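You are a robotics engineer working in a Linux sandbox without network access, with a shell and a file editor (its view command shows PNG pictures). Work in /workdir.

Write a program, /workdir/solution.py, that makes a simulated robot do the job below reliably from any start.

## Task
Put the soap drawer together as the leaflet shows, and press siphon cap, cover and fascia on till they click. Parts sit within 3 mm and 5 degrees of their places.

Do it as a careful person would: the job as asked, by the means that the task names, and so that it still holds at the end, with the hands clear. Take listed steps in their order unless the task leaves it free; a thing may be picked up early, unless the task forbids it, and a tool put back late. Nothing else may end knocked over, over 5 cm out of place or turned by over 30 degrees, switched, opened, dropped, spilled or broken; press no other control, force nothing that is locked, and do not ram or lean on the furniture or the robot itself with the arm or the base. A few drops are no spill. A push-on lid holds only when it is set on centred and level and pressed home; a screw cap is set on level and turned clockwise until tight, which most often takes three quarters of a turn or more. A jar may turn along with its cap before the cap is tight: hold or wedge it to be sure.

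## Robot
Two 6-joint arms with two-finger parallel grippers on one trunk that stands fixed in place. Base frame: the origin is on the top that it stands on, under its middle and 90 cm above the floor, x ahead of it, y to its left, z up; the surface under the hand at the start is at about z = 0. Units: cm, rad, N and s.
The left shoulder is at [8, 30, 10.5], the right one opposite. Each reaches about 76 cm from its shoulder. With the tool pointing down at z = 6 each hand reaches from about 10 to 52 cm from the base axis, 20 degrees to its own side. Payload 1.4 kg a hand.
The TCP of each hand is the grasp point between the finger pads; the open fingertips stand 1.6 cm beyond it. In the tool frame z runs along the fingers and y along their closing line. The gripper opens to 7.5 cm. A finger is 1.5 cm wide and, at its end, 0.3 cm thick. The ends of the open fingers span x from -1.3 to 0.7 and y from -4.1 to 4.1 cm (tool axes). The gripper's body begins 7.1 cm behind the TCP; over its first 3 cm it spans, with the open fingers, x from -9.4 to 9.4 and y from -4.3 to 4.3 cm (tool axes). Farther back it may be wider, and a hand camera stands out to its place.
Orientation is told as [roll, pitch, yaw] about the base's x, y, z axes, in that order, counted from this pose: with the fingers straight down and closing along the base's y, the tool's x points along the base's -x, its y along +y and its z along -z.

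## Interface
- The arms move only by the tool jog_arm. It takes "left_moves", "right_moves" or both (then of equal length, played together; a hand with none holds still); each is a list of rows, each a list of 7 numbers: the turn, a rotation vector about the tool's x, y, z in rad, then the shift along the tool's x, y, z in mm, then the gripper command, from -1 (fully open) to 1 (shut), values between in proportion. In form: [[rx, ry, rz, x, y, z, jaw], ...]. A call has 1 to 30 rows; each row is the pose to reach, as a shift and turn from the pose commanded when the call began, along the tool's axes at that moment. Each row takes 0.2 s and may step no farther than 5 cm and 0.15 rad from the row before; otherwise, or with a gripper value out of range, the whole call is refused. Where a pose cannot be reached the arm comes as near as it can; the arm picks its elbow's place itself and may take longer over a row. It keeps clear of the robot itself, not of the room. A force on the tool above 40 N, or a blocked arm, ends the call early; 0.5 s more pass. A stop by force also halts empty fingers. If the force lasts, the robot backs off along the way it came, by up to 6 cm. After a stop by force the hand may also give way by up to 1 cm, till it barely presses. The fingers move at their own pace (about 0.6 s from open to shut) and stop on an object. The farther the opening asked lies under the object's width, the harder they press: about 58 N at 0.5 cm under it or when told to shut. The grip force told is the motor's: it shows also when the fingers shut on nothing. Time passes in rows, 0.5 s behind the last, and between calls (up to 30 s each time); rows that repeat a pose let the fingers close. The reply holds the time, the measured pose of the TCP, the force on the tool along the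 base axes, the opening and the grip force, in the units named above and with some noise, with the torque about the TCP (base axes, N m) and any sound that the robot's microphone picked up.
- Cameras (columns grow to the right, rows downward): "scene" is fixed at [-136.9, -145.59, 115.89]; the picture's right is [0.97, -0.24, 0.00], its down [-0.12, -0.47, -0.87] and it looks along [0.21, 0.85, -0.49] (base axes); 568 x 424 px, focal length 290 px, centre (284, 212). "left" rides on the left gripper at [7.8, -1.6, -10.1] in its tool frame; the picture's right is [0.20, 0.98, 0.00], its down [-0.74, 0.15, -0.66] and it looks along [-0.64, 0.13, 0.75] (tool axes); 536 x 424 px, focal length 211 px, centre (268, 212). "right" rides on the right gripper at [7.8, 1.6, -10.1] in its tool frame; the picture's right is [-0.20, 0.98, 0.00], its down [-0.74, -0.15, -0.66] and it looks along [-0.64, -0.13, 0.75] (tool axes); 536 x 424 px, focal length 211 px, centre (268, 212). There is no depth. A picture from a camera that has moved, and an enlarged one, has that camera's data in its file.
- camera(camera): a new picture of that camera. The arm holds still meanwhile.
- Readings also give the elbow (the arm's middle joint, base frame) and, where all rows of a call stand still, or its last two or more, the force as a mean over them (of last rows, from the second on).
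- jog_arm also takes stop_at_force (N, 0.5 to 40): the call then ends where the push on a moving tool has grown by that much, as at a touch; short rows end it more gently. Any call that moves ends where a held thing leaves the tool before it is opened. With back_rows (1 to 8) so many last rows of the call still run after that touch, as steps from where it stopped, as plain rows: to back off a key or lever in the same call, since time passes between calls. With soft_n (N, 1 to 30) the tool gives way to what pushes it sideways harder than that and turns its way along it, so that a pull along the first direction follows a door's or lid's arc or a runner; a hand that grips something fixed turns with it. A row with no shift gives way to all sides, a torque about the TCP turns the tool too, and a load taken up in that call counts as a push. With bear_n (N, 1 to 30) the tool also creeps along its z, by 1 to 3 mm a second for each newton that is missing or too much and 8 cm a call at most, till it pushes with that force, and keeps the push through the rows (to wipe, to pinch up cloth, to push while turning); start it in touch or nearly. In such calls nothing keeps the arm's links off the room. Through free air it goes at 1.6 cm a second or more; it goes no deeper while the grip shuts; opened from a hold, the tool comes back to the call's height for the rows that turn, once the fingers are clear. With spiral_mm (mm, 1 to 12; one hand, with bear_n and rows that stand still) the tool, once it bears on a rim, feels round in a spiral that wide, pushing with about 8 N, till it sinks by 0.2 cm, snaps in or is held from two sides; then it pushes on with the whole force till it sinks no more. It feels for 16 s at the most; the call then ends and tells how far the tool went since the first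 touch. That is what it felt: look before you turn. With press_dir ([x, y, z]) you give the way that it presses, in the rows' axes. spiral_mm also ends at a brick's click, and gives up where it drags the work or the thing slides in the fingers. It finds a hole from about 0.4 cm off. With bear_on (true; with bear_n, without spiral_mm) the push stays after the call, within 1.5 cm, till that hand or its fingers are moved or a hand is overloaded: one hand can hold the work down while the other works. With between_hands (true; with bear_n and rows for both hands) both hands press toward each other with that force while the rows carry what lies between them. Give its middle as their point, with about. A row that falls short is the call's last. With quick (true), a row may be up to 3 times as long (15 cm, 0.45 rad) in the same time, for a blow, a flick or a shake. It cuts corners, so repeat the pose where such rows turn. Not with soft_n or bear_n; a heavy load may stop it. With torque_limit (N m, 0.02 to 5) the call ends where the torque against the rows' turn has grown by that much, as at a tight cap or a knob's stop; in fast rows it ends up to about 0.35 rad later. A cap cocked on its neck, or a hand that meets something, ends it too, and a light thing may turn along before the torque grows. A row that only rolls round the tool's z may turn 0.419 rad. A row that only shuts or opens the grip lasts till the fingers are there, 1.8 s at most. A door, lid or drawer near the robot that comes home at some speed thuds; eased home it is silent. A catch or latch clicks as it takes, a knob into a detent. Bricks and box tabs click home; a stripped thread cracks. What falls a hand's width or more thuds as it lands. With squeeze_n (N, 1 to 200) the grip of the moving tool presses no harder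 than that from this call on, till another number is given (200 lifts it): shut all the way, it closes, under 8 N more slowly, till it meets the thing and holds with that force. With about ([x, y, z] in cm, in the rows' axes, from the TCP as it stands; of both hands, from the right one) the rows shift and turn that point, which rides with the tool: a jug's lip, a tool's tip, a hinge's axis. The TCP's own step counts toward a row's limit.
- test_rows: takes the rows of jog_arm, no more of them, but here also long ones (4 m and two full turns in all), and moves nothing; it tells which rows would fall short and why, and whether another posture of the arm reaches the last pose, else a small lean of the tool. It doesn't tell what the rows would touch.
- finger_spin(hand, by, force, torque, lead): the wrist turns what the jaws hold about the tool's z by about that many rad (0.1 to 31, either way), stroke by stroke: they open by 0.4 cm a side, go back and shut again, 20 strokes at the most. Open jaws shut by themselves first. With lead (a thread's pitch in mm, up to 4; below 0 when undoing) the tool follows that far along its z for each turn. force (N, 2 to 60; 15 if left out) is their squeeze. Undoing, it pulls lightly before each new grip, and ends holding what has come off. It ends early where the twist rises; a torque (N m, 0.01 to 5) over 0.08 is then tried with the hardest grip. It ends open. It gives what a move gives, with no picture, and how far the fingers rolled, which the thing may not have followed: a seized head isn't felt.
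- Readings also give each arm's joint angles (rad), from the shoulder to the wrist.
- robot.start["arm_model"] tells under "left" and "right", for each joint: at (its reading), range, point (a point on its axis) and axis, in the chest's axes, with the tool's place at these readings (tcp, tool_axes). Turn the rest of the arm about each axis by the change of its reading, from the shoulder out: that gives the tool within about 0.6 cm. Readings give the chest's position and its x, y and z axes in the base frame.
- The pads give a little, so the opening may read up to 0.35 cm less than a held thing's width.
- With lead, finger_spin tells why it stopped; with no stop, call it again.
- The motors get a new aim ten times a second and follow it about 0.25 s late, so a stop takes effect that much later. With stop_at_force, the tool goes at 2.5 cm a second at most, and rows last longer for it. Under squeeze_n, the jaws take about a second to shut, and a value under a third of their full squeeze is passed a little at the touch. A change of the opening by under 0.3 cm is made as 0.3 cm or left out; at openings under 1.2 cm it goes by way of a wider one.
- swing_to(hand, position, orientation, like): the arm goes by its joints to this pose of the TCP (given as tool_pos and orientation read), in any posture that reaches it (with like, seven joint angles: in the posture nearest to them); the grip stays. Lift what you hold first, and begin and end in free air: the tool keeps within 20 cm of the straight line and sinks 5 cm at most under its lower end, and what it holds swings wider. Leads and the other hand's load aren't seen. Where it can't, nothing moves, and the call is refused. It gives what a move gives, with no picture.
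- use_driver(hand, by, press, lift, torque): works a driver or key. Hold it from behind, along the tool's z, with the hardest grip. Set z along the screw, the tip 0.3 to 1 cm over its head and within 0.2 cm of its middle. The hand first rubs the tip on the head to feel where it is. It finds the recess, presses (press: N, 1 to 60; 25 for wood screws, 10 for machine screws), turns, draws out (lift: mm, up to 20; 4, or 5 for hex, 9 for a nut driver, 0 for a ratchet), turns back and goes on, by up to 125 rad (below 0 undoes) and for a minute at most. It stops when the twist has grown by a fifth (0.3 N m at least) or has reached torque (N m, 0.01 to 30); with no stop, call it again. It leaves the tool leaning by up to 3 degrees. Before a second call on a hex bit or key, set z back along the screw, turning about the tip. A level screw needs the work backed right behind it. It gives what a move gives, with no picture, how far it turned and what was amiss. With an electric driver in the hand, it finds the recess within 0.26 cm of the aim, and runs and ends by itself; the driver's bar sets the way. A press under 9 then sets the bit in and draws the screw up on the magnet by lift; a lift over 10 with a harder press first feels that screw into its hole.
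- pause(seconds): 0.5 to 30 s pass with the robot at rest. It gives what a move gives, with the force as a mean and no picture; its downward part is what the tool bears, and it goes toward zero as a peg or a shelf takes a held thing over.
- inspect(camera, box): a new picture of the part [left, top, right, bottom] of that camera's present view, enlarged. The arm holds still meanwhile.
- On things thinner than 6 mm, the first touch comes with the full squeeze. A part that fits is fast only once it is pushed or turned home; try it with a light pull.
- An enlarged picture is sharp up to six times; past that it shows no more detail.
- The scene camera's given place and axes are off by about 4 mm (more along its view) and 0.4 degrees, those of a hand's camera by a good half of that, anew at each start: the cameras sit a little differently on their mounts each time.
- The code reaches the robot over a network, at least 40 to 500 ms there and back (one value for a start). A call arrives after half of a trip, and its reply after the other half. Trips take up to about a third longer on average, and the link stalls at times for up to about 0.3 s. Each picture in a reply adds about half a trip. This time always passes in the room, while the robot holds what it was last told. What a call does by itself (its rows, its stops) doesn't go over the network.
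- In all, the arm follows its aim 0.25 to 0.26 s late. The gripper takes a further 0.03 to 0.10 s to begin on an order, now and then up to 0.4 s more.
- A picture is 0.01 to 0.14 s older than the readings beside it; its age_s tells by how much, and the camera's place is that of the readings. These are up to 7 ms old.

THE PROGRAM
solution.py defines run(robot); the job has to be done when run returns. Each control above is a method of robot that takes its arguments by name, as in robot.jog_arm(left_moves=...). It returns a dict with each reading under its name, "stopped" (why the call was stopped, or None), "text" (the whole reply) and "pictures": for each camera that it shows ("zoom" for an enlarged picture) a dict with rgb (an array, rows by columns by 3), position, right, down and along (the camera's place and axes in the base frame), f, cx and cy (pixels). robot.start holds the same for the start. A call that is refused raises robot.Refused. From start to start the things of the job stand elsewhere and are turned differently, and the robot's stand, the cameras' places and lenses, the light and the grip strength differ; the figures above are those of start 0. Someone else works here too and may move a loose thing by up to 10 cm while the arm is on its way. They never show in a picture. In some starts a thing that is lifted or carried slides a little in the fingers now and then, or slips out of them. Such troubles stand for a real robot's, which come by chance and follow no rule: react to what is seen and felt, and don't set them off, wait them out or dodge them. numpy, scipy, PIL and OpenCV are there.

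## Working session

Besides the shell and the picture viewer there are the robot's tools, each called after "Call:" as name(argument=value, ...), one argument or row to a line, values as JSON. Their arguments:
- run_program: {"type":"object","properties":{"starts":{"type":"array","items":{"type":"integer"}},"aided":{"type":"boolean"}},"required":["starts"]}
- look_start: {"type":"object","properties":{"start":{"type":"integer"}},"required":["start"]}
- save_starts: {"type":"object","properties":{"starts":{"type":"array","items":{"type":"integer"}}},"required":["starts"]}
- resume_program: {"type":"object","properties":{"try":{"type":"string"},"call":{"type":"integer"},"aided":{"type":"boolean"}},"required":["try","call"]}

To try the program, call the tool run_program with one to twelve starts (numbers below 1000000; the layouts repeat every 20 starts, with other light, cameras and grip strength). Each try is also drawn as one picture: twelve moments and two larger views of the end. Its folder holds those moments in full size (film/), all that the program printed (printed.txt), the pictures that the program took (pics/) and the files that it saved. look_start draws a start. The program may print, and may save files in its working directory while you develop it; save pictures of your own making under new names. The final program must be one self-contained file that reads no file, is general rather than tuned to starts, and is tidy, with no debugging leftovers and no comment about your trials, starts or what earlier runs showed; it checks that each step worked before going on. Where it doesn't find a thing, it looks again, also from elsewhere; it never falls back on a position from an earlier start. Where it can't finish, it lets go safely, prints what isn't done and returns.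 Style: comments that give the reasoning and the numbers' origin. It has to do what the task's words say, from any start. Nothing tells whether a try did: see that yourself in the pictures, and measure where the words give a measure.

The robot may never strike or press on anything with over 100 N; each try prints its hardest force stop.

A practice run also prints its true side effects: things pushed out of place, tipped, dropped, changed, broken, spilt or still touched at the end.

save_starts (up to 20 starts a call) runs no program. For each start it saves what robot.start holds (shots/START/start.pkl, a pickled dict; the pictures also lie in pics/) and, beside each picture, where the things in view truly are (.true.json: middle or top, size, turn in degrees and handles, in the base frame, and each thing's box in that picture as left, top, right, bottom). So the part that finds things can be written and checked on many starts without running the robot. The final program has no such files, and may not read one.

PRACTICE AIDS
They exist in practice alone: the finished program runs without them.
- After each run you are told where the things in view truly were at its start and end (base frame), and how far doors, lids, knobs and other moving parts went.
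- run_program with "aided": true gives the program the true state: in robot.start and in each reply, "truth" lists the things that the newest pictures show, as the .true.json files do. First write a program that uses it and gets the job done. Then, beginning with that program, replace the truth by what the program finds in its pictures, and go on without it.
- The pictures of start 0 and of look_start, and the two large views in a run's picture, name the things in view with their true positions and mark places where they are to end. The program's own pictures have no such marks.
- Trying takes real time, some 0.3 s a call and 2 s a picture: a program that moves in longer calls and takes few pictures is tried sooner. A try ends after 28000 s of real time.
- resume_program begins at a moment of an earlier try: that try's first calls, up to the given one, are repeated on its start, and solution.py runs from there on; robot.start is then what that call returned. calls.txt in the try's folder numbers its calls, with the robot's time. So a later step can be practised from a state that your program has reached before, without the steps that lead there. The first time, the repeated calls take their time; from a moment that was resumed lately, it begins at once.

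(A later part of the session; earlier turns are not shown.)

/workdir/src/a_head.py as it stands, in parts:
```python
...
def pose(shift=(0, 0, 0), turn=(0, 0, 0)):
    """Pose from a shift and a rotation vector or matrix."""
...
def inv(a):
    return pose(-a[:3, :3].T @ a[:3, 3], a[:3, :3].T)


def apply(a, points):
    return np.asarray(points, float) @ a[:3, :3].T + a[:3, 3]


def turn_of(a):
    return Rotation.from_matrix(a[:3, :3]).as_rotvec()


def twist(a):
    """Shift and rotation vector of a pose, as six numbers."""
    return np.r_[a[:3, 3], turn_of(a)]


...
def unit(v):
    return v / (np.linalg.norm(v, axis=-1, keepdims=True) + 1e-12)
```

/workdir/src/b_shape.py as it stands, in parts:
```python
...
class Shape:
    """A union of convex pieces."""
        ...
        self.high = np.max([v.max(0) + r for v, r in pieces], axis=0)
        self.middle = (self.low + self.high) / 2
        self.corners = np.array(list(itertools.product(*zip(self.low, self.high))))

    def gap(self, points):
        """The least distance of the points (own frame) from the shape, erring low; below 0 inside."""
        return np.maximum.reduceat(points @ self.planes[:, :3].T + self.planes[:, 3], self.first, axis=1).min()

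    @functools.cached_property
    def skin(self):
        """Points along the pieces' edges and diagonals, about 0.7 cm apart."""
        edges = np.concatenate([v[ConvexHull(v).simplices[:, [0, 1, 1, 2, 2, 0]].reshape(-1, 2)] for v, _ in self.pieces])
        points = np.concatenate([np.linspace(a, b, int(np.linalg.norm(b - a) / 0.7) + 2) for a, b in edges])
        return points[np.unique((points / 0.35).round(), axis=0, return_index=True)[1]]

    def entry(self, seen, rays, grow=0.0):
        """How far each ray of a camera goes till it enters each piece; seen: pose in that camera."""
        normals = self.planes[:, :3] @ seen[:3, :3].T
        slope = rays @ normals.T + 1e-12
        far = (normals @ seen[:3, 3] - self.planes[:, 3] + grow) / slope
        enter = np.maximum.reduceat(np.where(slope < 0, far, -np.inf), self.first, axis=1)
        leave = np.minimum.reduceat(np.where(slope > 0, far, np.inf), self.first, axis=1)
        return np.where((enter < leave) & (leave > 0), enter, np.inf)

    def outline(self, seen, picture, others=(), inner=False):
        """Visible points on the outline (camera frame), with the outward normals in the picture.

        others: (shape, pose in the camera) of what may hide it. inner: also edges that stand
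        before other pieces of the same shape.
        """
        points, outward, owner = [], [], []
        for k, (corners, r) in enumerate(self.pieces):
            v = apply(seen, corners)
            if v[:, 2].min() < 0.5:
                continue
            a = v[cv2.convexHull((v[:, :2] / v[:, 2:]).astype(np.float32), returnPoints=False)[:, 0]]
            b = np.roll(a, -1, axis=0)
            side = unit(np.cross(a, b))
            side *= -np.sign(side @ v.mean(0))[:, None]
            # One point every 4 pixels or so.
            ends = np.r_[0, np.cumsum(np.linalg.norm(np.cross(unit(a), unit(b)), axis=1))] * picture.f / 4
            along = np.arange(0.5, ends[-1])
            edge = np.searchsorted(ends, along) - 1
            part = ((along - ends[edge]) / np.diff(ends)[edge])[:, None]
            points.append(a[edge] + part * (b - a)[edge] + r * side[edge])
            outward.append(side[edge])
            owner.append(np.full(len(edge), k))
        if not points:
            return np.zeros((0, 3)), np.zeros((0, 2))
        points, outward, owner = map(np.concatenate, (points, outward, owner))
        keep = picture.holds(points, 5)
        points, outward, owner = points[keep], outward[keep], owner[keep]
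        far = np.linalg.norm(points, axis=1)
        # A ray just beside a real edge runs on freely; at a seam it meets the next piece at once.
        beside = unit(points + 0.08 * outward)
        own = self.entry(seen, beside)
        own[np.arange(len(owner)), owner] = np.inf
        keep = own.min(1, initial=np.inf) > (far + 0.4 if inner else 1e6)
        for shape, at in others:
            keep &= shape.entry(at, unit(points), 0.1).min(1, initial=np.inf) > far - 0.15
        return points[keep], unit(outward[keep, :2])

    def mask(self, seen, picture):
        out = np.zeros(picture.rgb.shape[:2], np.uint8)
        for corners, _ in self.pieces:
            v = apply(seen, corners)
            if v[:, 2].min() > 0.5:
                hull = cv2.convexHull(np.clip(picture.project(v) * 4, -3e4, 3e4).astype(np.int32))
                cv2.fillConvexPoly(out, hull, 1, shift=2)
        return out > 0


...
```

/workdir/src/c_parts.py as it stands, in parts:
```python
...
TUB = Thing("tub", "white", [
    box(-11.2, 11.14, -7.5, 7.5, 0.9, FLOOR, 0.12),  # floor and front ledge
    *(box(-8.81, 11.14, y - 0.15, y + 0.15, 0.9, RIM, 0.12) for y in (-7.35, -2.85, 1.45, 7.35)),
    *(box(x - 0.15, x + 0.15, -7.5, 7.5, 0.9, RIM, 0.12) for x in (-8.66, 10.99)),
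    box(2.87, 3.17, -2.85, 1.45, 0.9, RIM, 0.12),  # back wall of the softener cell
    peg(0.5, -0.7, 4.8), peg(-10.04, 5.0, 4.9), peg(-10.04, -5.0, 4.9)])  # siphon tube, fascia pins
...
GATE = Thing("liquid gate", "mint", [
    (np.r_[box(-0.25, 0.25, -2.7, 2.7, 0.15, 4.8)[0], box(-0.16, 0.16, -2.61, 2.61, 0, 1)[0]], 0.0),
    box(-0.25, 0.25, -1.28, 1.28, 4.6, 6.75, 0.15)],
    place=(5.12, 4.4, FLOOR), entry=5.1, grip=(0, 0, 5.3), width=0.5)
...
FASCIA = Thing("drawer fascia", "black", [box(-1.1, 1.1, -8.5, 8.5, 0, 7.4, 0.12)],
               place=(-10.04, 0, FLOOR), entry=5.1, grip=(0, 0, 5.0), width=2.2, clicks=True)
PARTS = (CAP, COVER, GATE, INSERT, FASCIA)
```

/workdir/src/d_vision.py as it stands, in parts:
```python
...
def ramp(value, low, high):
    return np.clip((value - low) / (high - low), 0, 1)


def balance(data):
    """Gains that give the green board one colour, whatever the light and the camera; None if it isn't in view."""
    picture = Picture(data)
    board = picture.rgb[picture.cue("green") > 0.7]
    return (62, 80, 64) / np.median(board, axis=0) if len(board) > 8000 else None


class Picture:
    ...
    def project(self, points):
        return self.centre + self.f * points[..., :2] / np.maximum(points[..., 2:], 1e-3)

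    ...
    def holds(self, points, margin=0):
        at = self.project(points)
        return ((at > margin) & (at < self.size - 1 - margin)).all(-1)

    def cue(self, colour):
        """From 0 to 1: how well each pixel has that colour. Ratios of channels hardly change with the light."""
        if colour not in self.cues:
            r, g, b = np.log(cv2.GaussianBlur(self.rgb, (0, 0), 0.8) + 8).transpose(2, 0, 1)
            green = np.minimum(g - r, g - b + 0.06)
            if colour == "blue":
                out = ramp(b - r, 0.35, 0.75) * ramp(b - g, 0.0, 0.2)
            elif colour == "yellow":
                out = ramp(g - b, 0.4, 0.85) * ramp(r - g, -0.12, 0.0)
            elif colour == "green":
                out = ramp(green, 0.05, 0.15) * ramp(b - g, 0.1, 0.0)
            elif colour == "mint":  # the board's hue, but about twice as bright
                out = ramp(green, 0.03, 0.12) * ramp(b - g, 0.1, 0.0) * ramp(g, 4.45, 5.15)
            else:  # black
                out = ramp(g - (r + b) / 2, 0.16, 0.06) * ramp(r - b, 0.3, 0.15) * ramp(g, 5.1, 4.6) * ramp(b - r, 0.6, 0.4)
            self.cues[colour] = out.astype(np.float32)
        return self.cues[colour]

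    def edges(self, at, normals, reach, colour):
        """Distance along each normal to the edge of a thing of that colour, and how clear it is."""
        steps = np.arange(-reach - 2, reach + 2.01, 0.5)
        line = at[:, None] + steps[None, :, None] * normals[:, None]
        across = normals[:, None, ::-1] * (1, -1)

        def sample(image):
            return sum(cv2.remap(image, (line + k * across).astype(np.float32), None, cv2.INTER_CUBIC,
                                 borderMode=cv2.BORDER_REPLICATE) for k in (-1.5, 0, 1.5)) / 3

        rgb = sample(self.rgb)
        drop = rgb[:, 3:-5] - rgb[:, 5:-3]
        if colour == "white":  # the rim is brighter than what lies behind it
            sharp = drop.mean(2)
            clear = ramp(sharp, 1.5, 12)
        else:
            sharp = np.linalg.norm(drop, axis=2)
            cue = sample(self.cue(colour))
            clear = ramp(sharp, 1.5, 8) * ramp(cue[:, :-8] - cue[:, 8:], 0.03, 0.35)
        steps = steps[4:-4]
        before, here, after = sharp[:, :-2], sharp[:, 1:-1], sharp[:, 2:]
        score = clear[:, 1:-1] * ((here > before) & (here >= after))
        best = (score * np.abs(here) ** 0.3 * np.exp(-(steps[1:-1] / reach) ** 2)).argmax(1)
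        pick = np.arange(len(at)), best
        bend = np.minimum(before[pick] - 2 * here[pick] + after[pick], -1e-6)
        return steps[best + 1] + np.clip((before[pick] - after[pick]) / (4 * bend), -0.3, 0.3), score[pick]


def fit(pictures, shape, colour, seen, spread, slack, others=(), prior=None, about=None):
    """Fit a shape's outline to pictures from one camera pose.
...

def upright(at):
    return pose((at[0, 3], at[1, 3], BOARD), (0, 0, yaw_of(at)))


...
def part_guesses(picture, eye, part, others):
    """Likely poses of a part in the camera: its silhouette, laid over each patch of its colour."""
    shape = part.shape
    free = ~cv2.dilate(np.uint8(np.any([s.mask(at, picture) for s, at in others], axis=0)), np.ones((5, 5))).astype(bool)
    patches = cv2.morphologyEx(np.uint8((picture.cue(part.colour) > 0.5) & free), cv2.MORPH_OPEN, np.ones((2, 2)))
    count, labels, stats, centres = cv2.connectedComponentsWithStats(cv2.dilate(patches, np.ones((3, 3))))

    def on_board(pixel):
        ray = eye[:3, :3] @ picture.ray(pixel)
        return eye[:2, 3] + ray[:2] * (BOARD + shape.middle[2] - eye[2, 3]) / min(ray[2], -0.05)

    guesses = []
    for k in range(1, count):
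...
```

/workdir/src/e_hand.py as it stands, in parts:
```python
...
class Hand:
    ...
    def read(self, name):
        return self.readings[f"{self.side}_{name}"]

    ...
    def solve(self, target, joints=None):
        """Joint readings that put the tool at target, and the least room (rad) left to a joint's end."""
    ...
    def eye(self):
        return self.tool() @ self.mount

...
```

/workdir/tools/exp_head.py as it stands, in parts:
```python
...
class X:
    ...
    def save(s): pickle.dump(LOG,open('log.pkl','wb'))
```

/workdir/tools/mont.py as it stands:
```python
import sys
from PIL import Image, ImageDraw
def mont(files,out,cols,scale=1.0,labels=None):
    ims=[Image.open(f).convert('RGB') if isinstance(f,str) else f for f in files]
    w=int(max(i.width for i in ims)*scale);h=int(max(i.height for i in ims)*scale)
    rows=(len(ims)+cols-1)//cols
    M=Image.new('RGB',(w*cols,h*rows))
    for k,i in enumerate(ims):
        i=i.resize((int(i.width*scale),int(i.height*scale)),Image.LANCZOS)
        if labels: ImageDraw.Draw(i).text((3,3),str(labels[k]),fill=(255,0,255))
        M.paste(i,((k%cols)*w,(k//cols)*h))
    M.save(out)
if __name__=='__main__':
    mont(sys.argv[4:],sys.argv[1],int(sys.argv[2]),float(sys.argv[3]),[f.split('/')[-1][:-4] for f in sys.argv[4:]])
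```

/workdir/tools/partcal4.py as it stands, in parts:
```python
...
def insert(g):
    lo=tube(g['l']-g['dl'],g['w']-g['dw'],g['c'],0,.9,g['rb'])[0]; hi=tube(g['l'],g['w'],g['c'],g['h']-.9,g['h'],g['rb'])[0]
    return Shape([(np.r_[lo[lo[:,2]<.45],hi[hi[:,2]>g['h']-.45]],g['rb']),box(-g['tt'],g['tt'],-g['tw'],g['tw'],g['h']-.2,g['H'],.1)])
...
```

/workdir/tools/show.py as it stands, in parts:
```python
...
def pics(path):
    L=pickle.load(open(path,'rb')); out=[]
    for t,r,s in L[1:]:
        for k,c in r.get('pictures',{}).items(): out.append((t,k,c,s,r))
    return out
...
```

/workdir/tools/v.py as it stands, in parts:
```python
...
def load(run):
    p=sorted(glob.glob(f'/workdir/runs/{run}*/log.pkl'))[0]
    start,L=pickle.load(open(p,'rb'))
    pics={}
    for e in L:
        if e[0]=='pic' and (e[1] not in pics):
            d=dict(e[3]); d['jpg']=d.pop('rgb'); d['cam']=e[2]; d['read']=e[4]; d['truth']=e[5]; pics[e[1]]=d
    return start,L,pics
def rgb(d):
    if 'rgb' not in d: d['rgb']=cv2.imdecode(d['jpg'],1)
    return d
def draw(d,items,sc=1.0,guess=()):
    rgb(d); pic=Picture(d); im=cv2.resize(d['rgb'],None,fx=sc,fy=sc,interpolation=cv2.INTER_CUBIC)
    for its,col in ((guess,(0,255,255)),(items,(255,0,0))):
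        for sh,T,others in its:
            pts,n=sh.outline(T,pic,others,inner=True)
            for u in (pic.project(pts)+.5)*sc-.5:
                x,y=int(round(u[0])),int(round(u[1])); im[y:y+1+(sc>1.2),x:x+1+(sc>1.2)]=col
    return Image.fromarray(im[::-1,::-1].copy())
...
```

View /workdir/view/a.png

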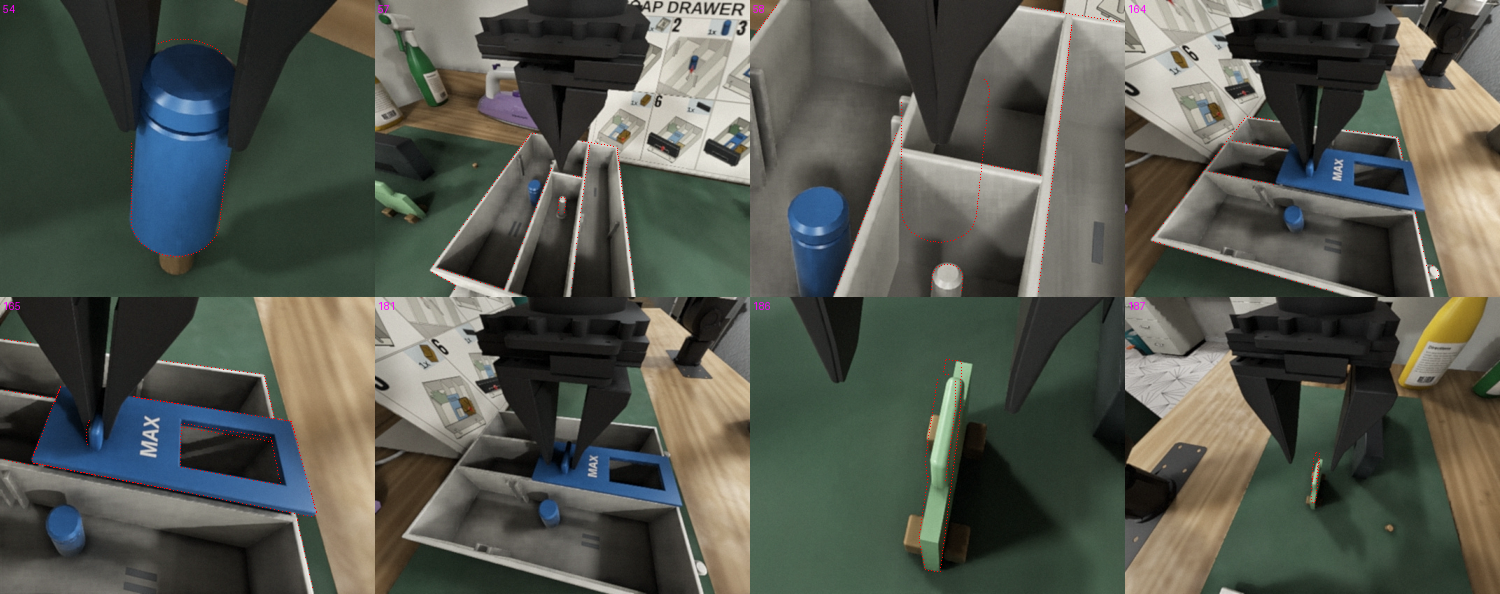

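```bash
cd /workdir && cat >> tools/v.py <<'E'
def fits(L,name=None,ids=None): return [e for e in L if e[0]=='fit' and (name is None or name in e[2]) and (ids is None or e[1][-1] in ids)]
def pic(L,pics,i):
    g=[e[2] for e in L if e[0]=='gain' and e[1]==i]; return Picture(rgb(pics[i]),g[0] if g else None)
def eyeof(L,i): return [e for e in L if e[0]=='eye' and e[1]==i][0][2]
def oth(e): return [(Shape(p),a) for p,a in e[7]]
THINGS={t.name:t for t in (TUB,*PARTS)}
def truth(pics,i,name):
    for t in pics[i]['truth'] or ():
        if name in t['name']: return t['centre'],(t['yaw']+270)%360-180,t['tilt']
E
cat > /tmp/t.py <<'E'
import sys; sys.path.insert(0,'tools')
from v import *
s,L,P=load('011')
for e in fits(L,None,[186,42,44,46,48,50,52,54]):
  i=e[1][-1]; th=THINGS[e[2]]
  for sp in (e[5],[2,2,.1,.01,.01,.3],[2,2,.5,.05,.05,.3]):
    T,sh,n=fit([pic(L,P,i)],th.shape,th.colour,e[4],sp,e[6],oth(e)); W=eyeof(L,i)@T
    print(i,e[2],round(sh,2),n,W[:3,3],np.degrees(turn_of(W)),truth(P,i,e[2]))
p=pic(L,P,186); Image.fromarray(np.uint8(np.c_[p.rgb[...,1].clip(0,255),p.cue('mint')*255])[::-1,::-1]).save('view/b.png')
E
python3 /tmp/t.py; grep offsets runs/011*/dbg.txt
```

```text
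42 siphon cap 0.64 140 [41.255 32.914  0.881] [ 0.116 -0.045 10.967] ([40.5, 33.0, 2.9], 0.0, 0)
42 siphon cap 0.65 140 [41.26  32.918  0.879] [ 0.258 -0.294  0.33 ] ([40.5, 33.0, 2.9], 0.0, 0)
42 siphon cap 0.84 139 [41.267 32.919  0.879] [ 0.396 -1.115 -2.475] ([40.5, 33.0, 2.9], 0.0, 0)
44 siphon cap 0.5 123 [41.258 33.003  0.853] [ 0.089 -0.034 18.968] ([40.5, 33.0, 2.9], 0.0, 0)
44 siphon cap 0.65 140 [41.282 33.015  0.812] [ 0.318 -0.313 11.198] ([40.5, 33.0, 2.9], 0.0, 0)
44 siphon cap 0.69 138 [41.275 33.013  0.834] [ 0.488 -0.862  8.128] ([40.5, 33.0, 2.9], 0.0, 0)
46 siphon cap 0.53 132 [41.318 32.831  0.862] [ 0.098  0.004 14.801] ([40.5, 33.0, 2.9], 0.0, 0)
46 siphon cap 0.68 143 [41.343 32.847  0.822] [ 0.439 -0.574 16.305] ([40.5, 33.0, 2.9], 0.0, 0)
46 siphon cap 0.87 148 [41.344 32.848  0.828] [ 0.593 -0.899 16.294] ([40.5, 33.0, 2.9], 0.0, 0)
48 siphon cap 0.49 123 [41.249 32.866  0.877] [ 0.058 -0.001 27.04 ] ([40.5, 33.0, 2.9], 0.0, 0)
48 siphon cap 0.9 154 [41.361 32.919  0.706] [ 0.288 -0.535 19.739] ([40.5, 33.0, 2.9], 0.0, 0)
48 siphon cap 0.87 149 [41.364 32.921  0.705] [ 0.327 -0.614 20.214] ([40.5, 33.0, 2.9], 0.0, 0)
50 siphon cap 0.48 129 [41.247 32.857  0.884] [ 0.119  0.043 19.891] ([40.5, 33.0, 2.9], 0.0, 0)
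50 siphon cap 0.89 158 [41.331 32.912  0.751] [ 0.528 -0.718 26.129] ([40.5, 33.0, 2.9], 0.0, 0)
50 siphon cap 0.9 156 [41.326 32.91   0.766] [ 0.668 -0.975 24.903] ([40.5, 33.0, 2.9], 0.0, 0)
52 siphon cap 0.19 31 [41.249 32.816  0.874] [-0.021 -0.161 21.061] ([40.5, 33.0, 2.9], 0.0, 3)
52 siphon cap 0.72 94 [41.338 32.927  0.716] [ 2.    -0.077 23.805] ([40.5, 33.0, 2.9], 0.0, 3)
52 siphon cap 0.95 119 [41.299 32.921  0.787] [ 3.185 -0.862 25.384] ([40.5, 33.0, 2.9], 0.0, 3)
54 siphon cap 0.23 38 [41.11  32.816  2.356] [ 0.15   0.48  21.108] ([40.4, 32.9, 4.3], 0.0, 3)
54 siphon cap 0.55 77 [41.196 32.901  2.195] [ 1.394  0.725 24.403] ([40.4, 32.9, 4.3], 0.0, 3)
54 siphon cap 0.97 121 [41.158 32.901  2.263] [ 3.492 -0.149 27.238] ([40.4, 32.9, 4.3], 0.0, 3)
186 liquid gate 0.06 17 [31.136 35.827  0.894] [0.006 0.02  3.461] ([30.5, 36.0, 4.3], 0.0, 0)
186 liquid gate 0.16 34 [31.151 35.837  0.86 ] [0.189 0.778 2.458] ([30.5, 36.0, 4.3], 0.0, 0)
186 liquid gate 0.31 72 [30.964 35.847  0.782] [-0.234  2.767  3.044] ([30.5, 36.0, 4.3], 0.0, 0)
[13] left offsets [-0.   -0.34  0.26 -2.34 -1.38 -3.38] mount [-0.14 -0.01  0.28] tub [35.05 16.12  0.9   0.    0.    0.  ]
[26] right offsets [ 0.    0.47 -0.57 -0.11  0.67  2.21] mount [ 0.04 -0.19  0.26] tub [34.37 16.19  0.9   0.    0.    0.01]
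```

```bash
cd /workdir && cat > /tmp/t.py <<'E'
import sys; sys.path.insert(0,'tools')
from v import *
s,L,P=load('011')
e=fits(L,None,[186])[0]; th=GATE; p=pic(L,P,186); ims=[]
print(P[186]['read']['left_joint angles'],P[186]['read']['left_opening'])
for d in (0,.2,-.2):
    T,sh,n=fit([p],th.shape,th.colour,e[4]@pose((d,0,0)),[2,2,.3,.05,.05,.3],.4,oth(e)); W=eyeof(L,186)@T
    print(round(sh,2),n,W[:3,3],np.degrees(turn_of(W))); ims.append(draw(P[186],[(th.shape,T,oth(e))],1.5,[(th.shape,e[4],oth(e))]).crop((250,50,600,630)))
ims.append(Image.fromarray(np.uint8(p.cue('mint')*255)[::-1,::-1]).resize((804,636)).crop((250,50,600,630)))
mont(ims,'view/a.png',4)
E
python3 /tmp/t.py
```

```text
[-0.471, 0.054, 0.0, 1.827, 1.368, 1.466, 1.155] 3.54
0.33 75 [30.979 35.84   0.825] [0.006 2.665 3.048]
0.33 75 [30.964 35.841  0.834] [0.111 2.818 3.034]
0.27 63 [30.839 35.837  0.858] [0.216 4.408 2.953]
```

View /workdir/view/a.png

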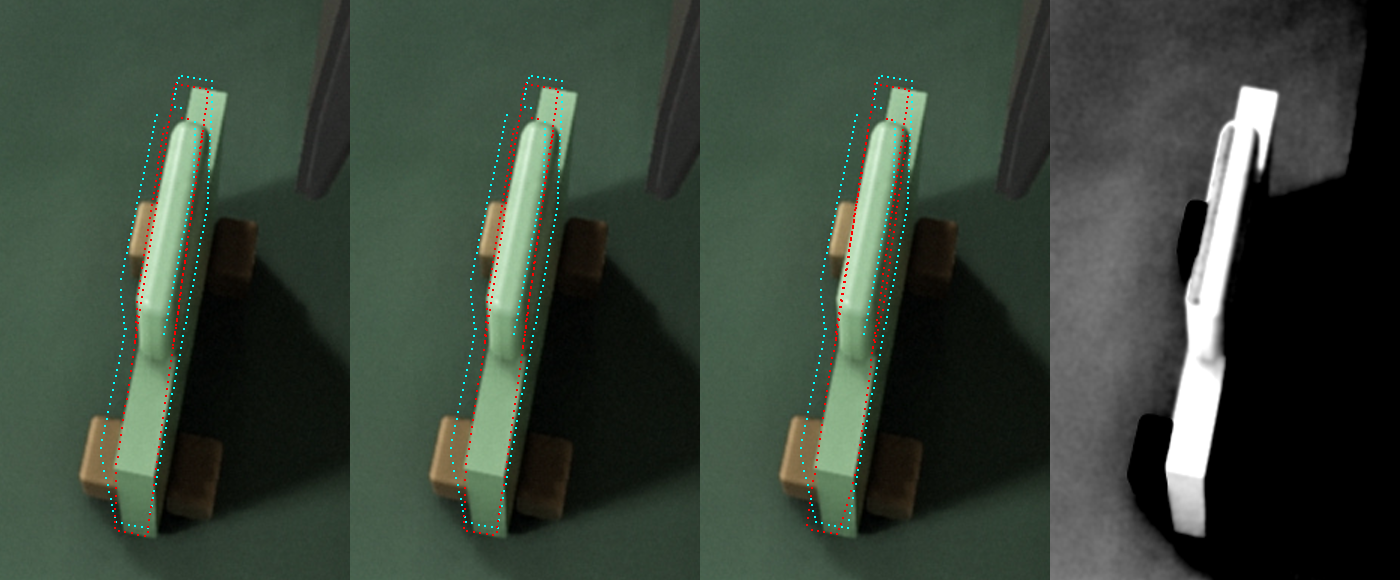

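```bash
cd /workdir && python3 - <<'E'
s=open('src/b_shape.py').read()
a=s.index('    def outline(self'); b=s.index('    def mask(self')
s=s[:a]+'''    @functools.cached_property
    def creases(self):
        """For each piece, its sharp edges: both ends, and the normals of the two faces."""
        out = []
        for v, _ in self.pieces:
            hull = ConvexHull(v)
            normals = hull.equations[:, :3]
            out.append(np.array([(*v[np.delete(hull.simplices[i], k)], normals[i], normals[j])
                                 for (i, k), j in np.ndenumerate(hull.neighbors)
                                 if i < j and normals[i] @ normals[j] < 0.5]).reshape(-1, 4, 3))
        return out

    def outline(self, seen, picture, others=(), inner=False, creased=False):
        """Visible edge points (camera frame), their outward normals in the picture, and which are creases.

        others: (shape, pose in the camera) of what may hide it. inner: also edges that stand before
        other pieces of the same shape. creased: also edges between two faces that are both in view.
        """
        edges = []  # ends, normal of the plane through the camera, piece, whether a crease
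        for k, (corners, r) in enumerate(self.pieces):
            v = apply(seen, corners)
            if v[:, 2].min() < 0.5:
                continue
            a = v[cv2.convexHull((v[:, :2] / v[:, 2:]).astype(np.float32), returnPoints=False)[:, 0]]
            b = np.roll(a, -1, axis=0)
            side = unit(np.cross(a, b))
            side *= -np.sign(side @ v.mean(0))[:, None]
            edges.append(np.c_[a + r * side, b + r * side, side, np.tile((k, 0), (len(a), 1))])
            if creased:
                ends, faces = apply(seen, self.creases[k][:, :2]), self.creases[k][:, 2:] @ seen[:3, :3].T
                a, b = (ends + r * unit(faces.sum(1, keepdims=True))).transpose(1, 0, 2)
                shown = (np.einsum("ijk,ik->ij", faces, unit(a)) < -0.02).all(1)
                edges.append(np.c_[a, b, unit(np.cross(a, b)), np.tile((k, 1), (len(a), 1))][shown])
        edges = np.concatenate(edges) if edges else np.zeros((0, 11))
        # One point every 4 pixels or so.
        marks = np.r_[0, np.cumsum(np.linalg.norm(np.cross(unit(edges[:, :3]), unit(edges[:, 3:6])), axis=1))] * picture.f / 4
        along = np.arange(0.5, marks[-1])
        index = np.searchsorted(marks, along) - 1
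        edges = edges[index]
        points = edges[:, :3] + ((along - marks[index]) / np.diff(marks)[index])[:, None] * (edges[:, 3:6] - edges[:, :3])
        keep = picture.holds(points, 5)
        points, outward, owner, crease = points[keep], edges[keep, 6:9], edges[keep, 9].astype(int), edges[keep, 10] > 0
        far = np.linalg.norm(points, axis=1)
        # A ray just beside a real edge runs on freely; at a seam it meets the next piece at once.
        own = self.entry(seen, unit(points + 0.08 * outward * ~crease[:, None]))
        own[np.arange(len(owner)), owner] = np.inf
        keep = own.min(1, initial=np.inf) > np.where(crease | inner, far + 0.4, 1e6)
        for shape, at in others:
            keep &= shape.entry(at, unit(points), 0.1).min(1, initial=np.inf) > far - 0.15
        return points[keep], unit(outward[keep, :2]), crease[keep]

'''+s[b:]
open('src/b_shape.py','w').write(s)

s=open('src/d_vision.py').read()
s=s.replace("ramp(b - g, 0.1, 0.0) * ramp(g, 4.45, 5.15)","ramp(b - g, 0.1, 0.0) * (0.4 + 0.6 * ramp(g, 4.5, 5.15))")
s=s.replace("(picture.cue(part.colour) > 0.5)","(picture.cue(part.colour) > 0.7)")
a=s.index('    def edges(self'); b=s.index('def upright(')
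s=s[:a]+'''    def edges(self, at, normals, crease, reach, colour):
        """Along each normal, the three clearest edges of a thing of that colour: how far off, and how clear."""
        steps = np.arange(-reach - 2, reach + 2.01, 0.5)
        line = at[:, None] + steps[None, :, None] * normals[:, None]
        across = normals[:, None, ::-1] * (1, -1)

        def sample(image):
            return sum(cv2.remap(image, (line + k * across).astype(np.float32), None, cv2.INTER_CUBIC,
                                 borderMode=cv2.BORDER_REPLICATE) for k in (-1.5, 0, 1.5)) / 3

        rgb = sample(self.rgb)
        drop = rgb[:, 3:-5] - rgb[:, 5:-3]
        if colour == "white":  # the rim is brighter than what lies behind it
            sharp = drop.mean(2)
            clear = ramp(sharp, 1.5, 12)
        else:
            sharp = np.linalg.norm(drop, axis=2)
            cue = sample(self.cue(colour))
            inside, outside = cue[:, :-8], cue[:, 8:]
            clear = ramp(sharp, 1.5, 8) * np.where(crease[:, None], 0.7 * ramp(np.maximum(inside, outside), 0.5, 0.9),
                                                   ramp(inside - outside, 0.03, 0.35))
        before, here, after = sharp[:, :-2], sharp[:, 1:-1], sharp[:, 2:]
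        clear = clear[:, 1:-1] * ((here > before) & (here >= after))
        peak = steps[5:-5] + np.clip((before - after) / (4 * np.minimum(before - 2 * here + after, -1e-6)), -0.3, 0.3)
        best = np.argsort(-clear * np.abs(here) ** 0.3, axis=1)[:, :3]
        return np.take_along_axis(peak, best, 1), np.take_along_axis(clear, best, 1)


def fit(pictures, shape, colour, seen, spread, slack, others=(), prior=None, about=None):
    """Fit a shape's edges to pictures from one camera pose.

    seen: first guess of its pose in the camera, good to about slack cm. prior (or that guess) is
    believed within spread, six deviations along and about the shape's axes, at about or its middle.
    Returns the pose, the share of the edges that are met in the picture, and the number of such points.
    """
    middle = pose(shape.middle if about is None else about)
    prior, now = (seen if prior is None else prior) @ middle, seen @ middle
    belief = 1 / np.square(spread)
    scatter = np.minimum(spread, slack / 2 / np.repeat([1, np.linalg.norm(shape.high - shape.middle)], 3))
    dice = np.random.default_rng(0)
    for level, tries in ((1.0, 60), (0.4, 30), (0.15, 8), (0.0, 1), (0.0, 1)):
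        found = []
        for picture in pictures:
            # The gate and the fascia are seen edge on, where a shaded face may hide their true outline.
            points, normals, crease = shape.outline(now @ inv(middle), picture, others, colour == "white", colour in ("mint", "black"))
            if len(points):
                reach = np.ceil(np.clip(level * slack * picture.f / np.median(points[:, 2]), 2.5, 50))
                slope = picture.f * np.c_[normals, -(points[:, :2] * normals).sum(1) / points[:, 2]] / points[:, 2:] @ now[:3, :3]
                found.append(np.c_[slope, np.cross(apply(inv(now), points), slope), np.full(len(points), reach),
                                   np.hstack(picture.edges(picture.project(points), normals, crease, reach, colour))])
        if not found:
            return seen, 0.0, 0
        slope, reach, offsets, clear = np.split(np.concatenate(found), [6, 7, 10], axis=1)
        pull = twist(inv(now) @ prior)
        # Edges run close beside each other, so several starts settle side by side and the best is kept.
        steps = level * scatter * dice.normal(size=(tries, 6)) * (np.arange(tries) > 1)[:, None]
        tolerance = np.where(np.arange(tries) % 10, 0.1, 0.3)[:, None, None] * reach
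        for narrow in (1, 1, 0.8, 0.6, 0.45, 0.3, 0.2):
            miss = offsets - (steps @ slope.T)[..., None]
            like = clear / (1 + (miss / np.maximum(narrow * tolerance, 0.7)) ** 2)
            # Neighbouring points err alike, so each counts as good to only 1.5 pixels.
            weight, aim = like.max(2) / 1.5 ** 2, offsets[np.arange(len(slope)), like.argmax(2)]
            steps = np.linalg.solve(weight[:, None] * slope.T @ slope + np.diag(belief),
                                    (weight * aim @ slope + belief * pull)[..., None])[..., 0]
        miss = offsets - (steps @ slope.T)[..., None]
        best = np.argmax((clear / (1 + (miss / 1.5) ** 2)).max(2).sum(1) - (belief * (steps - pull) ** 2).sum(1))
        now = now @ pose(steps[best, :3], steps[best, 3:])
    # A shape that has slid along its long edges still lies on most of them, so the share is taken for
    # the direction in the picture that is held worst.
    hit = ((np.abs(miss[best]) < 1.2) & (clear > 0.2)).any(1)
    hold = unit((slope[:, :3] @ now[:3, :3].T)[:, :2])
    share = np.linalg.eigvals(np.linalg.solve(hold.T @ hold + np.eye(2), hold[hit].T @ hold[hit])).real.min()
    return now @ inv(middle), share, int(hit.sum())


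'''+s[b:]
open('src/d_vision.py','w').write(s)
s=open('tools/v.py').read()
s=s.replace("pts,n=sh.outline(T,pic,others,inner=True)","pts,n,_=sh.outline(T,pic,others,True,len(sh.pieces)<=2 and len(sh.pieces[0][0])<20)")
open('tools/v.py','w').write(s)
E
cat > /tmp/t.py <<'E'
import sys,time; sys.path.insert(0,'tools')
from v import *
ims=[]
for run,ids in (('011',[186,42,48,57,58,165]),('010',[42,48,50,75,79,81,83,113,117,119,150])):
 s,L,P=load(run); G={c:balance(s['pictures'][c]) for c in('left','right')}
 for i in ids:
  e=fits(L,None,[i])[-1]; th=THINGS[e[2]]; t=time.time(); p=Picture(rgb(P[i]),G[P[i]['cam']])
  T,sh,n=fit([p],th.shape,th.colour,e[4],[2,2,.12,.008,.008,.3],.8,oth(e)); d=twist(inv(e[4])@T)
  print(run,i,e[2],round(sh,2),n,d[:3],np.degrees(d[3:]),f'{time.time()-t:.2f}s')
  if th in (GATE,FASCIA) or i==117: ims.append(draw(P[i],[(th.shape,T,oth(e))],1.3).crop((150,0,550,550)))
mont(ims,'view/a.png',5,.8)
E
python3 /tmp/t.py
```

```text
011 186 liquid gate 0.57 142 [ 0.174 -0.132  0.011] [ 0.344  0.468 -0.261] 0.09s
011 42 siphon cap 0.65 139 [ 0.249 -0.242 -0.029] [ 0.25  -0.279  2.343] 0.06s
011 48 siphon cap 0.89 154 [ 0.068  0.074 -0.203] [ 0.2   -0.446  2.977] 0.06sTraceback (most recent call last):
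  File "/tmp/t.py", line 7, in <module>
    e=fits(L,None,[i])[-1]; th=THINGS[e[2]]; t=time.time(); p=Picture(rgb(P[i]),G[P[i]['cam']])
      ~~~~~~~~~~~~~~~~^^^^
IndexError: list index out of range
```

View /workdir/view/a.png

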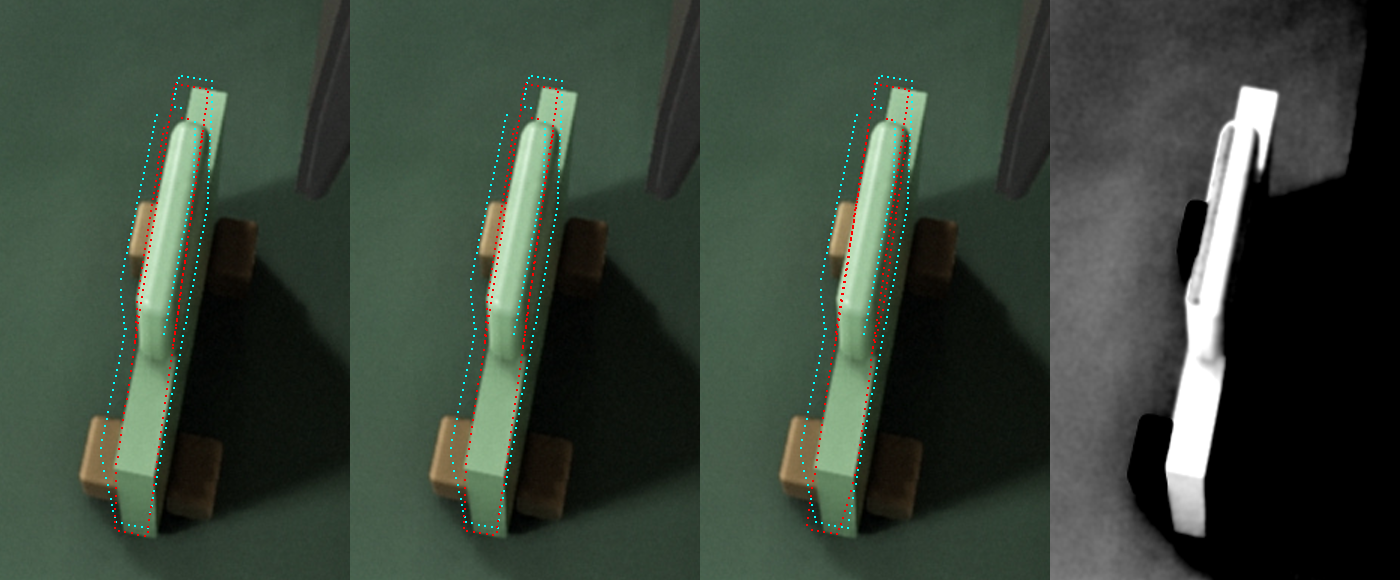

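```bash
cd /workdir && sed -i 's/\[186,42,48,57,58,165\]/[186,42,48,58,165]/' /tmp/t.py && python3 /tmp/t.py
```

```text
011 186 liquid gate 0.57 142 [ 0.174 -0.132  0.011] [ 0.344  0.468 -0.261] 0.08s
011 42 siphon cap 0.65 139 [ 0.249 -0.242 -0.029] [ 0.25  -0.279  2.343] 0.06s
011 48 siphon cap 0.89 154 [ 0.068  0.074 -0.203] [ 0.2   -0.446  2.977] 0.06s
011 58 tub 0.8 236 [ 0.619 -0.236 -0.062] [ 0.296  0.29  -0.828] 0.08s
011 165 tub 0.96 87 [0.008 0.022 0.025] [-0.042  0.045 -0.103] 0.06s
010 42 liquid gate 0.64 154 [0.095 0.188 0.01 ] [ 0.125  0.461 -0.515] 0.07s
010 48 liquid gate 0.6 153 [-0.041 -0.122  0.014] [-0.032  0.288 -0.123] 0.07s
010 50 liquid gate 0.51 140 [ 0.023 -0.13   0.021] [-0.005  0.314 -0.352] 0.08s
010 75 drawer fascia 0.94 222 [ 0.045  0.049 -0.164] [ 0.173  0.749 -0.19 ] 0.07s
010 79 drawer fascia 0.9 213 [-0.041 -0.008 -0.144] [ 0.174  0.658 -0.035] 0.07s
010 81 drawer fascia 0.84 201 [-0.135  0.135  0.001] [0.385 0.225 0.397] 0.06s
010 83 drawer fascia 0.91 202 [-0.424  0.082  0.005] [0.368 0.012 0.205] 0.06s
010 113 bleach insert 0.97 229 [ 0.153  0.308 -0.015] [-0.17   0.405  0.003] 0.07s
010 117 bleach insert 0.95 214 [-0.016  0.219 -0.101] [-0.806  0.472 -0.247] 0.07s
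010 119 bleach insert 0.96 211 [ 0.067  0.131 -0.072] [-0.621  0.48  -0.622] 0.07s
010 150 softener cover 0.85 341 [ 0.06   0.018 -0.116] [ 0.003  0.349 -0.045] 0.11s
```

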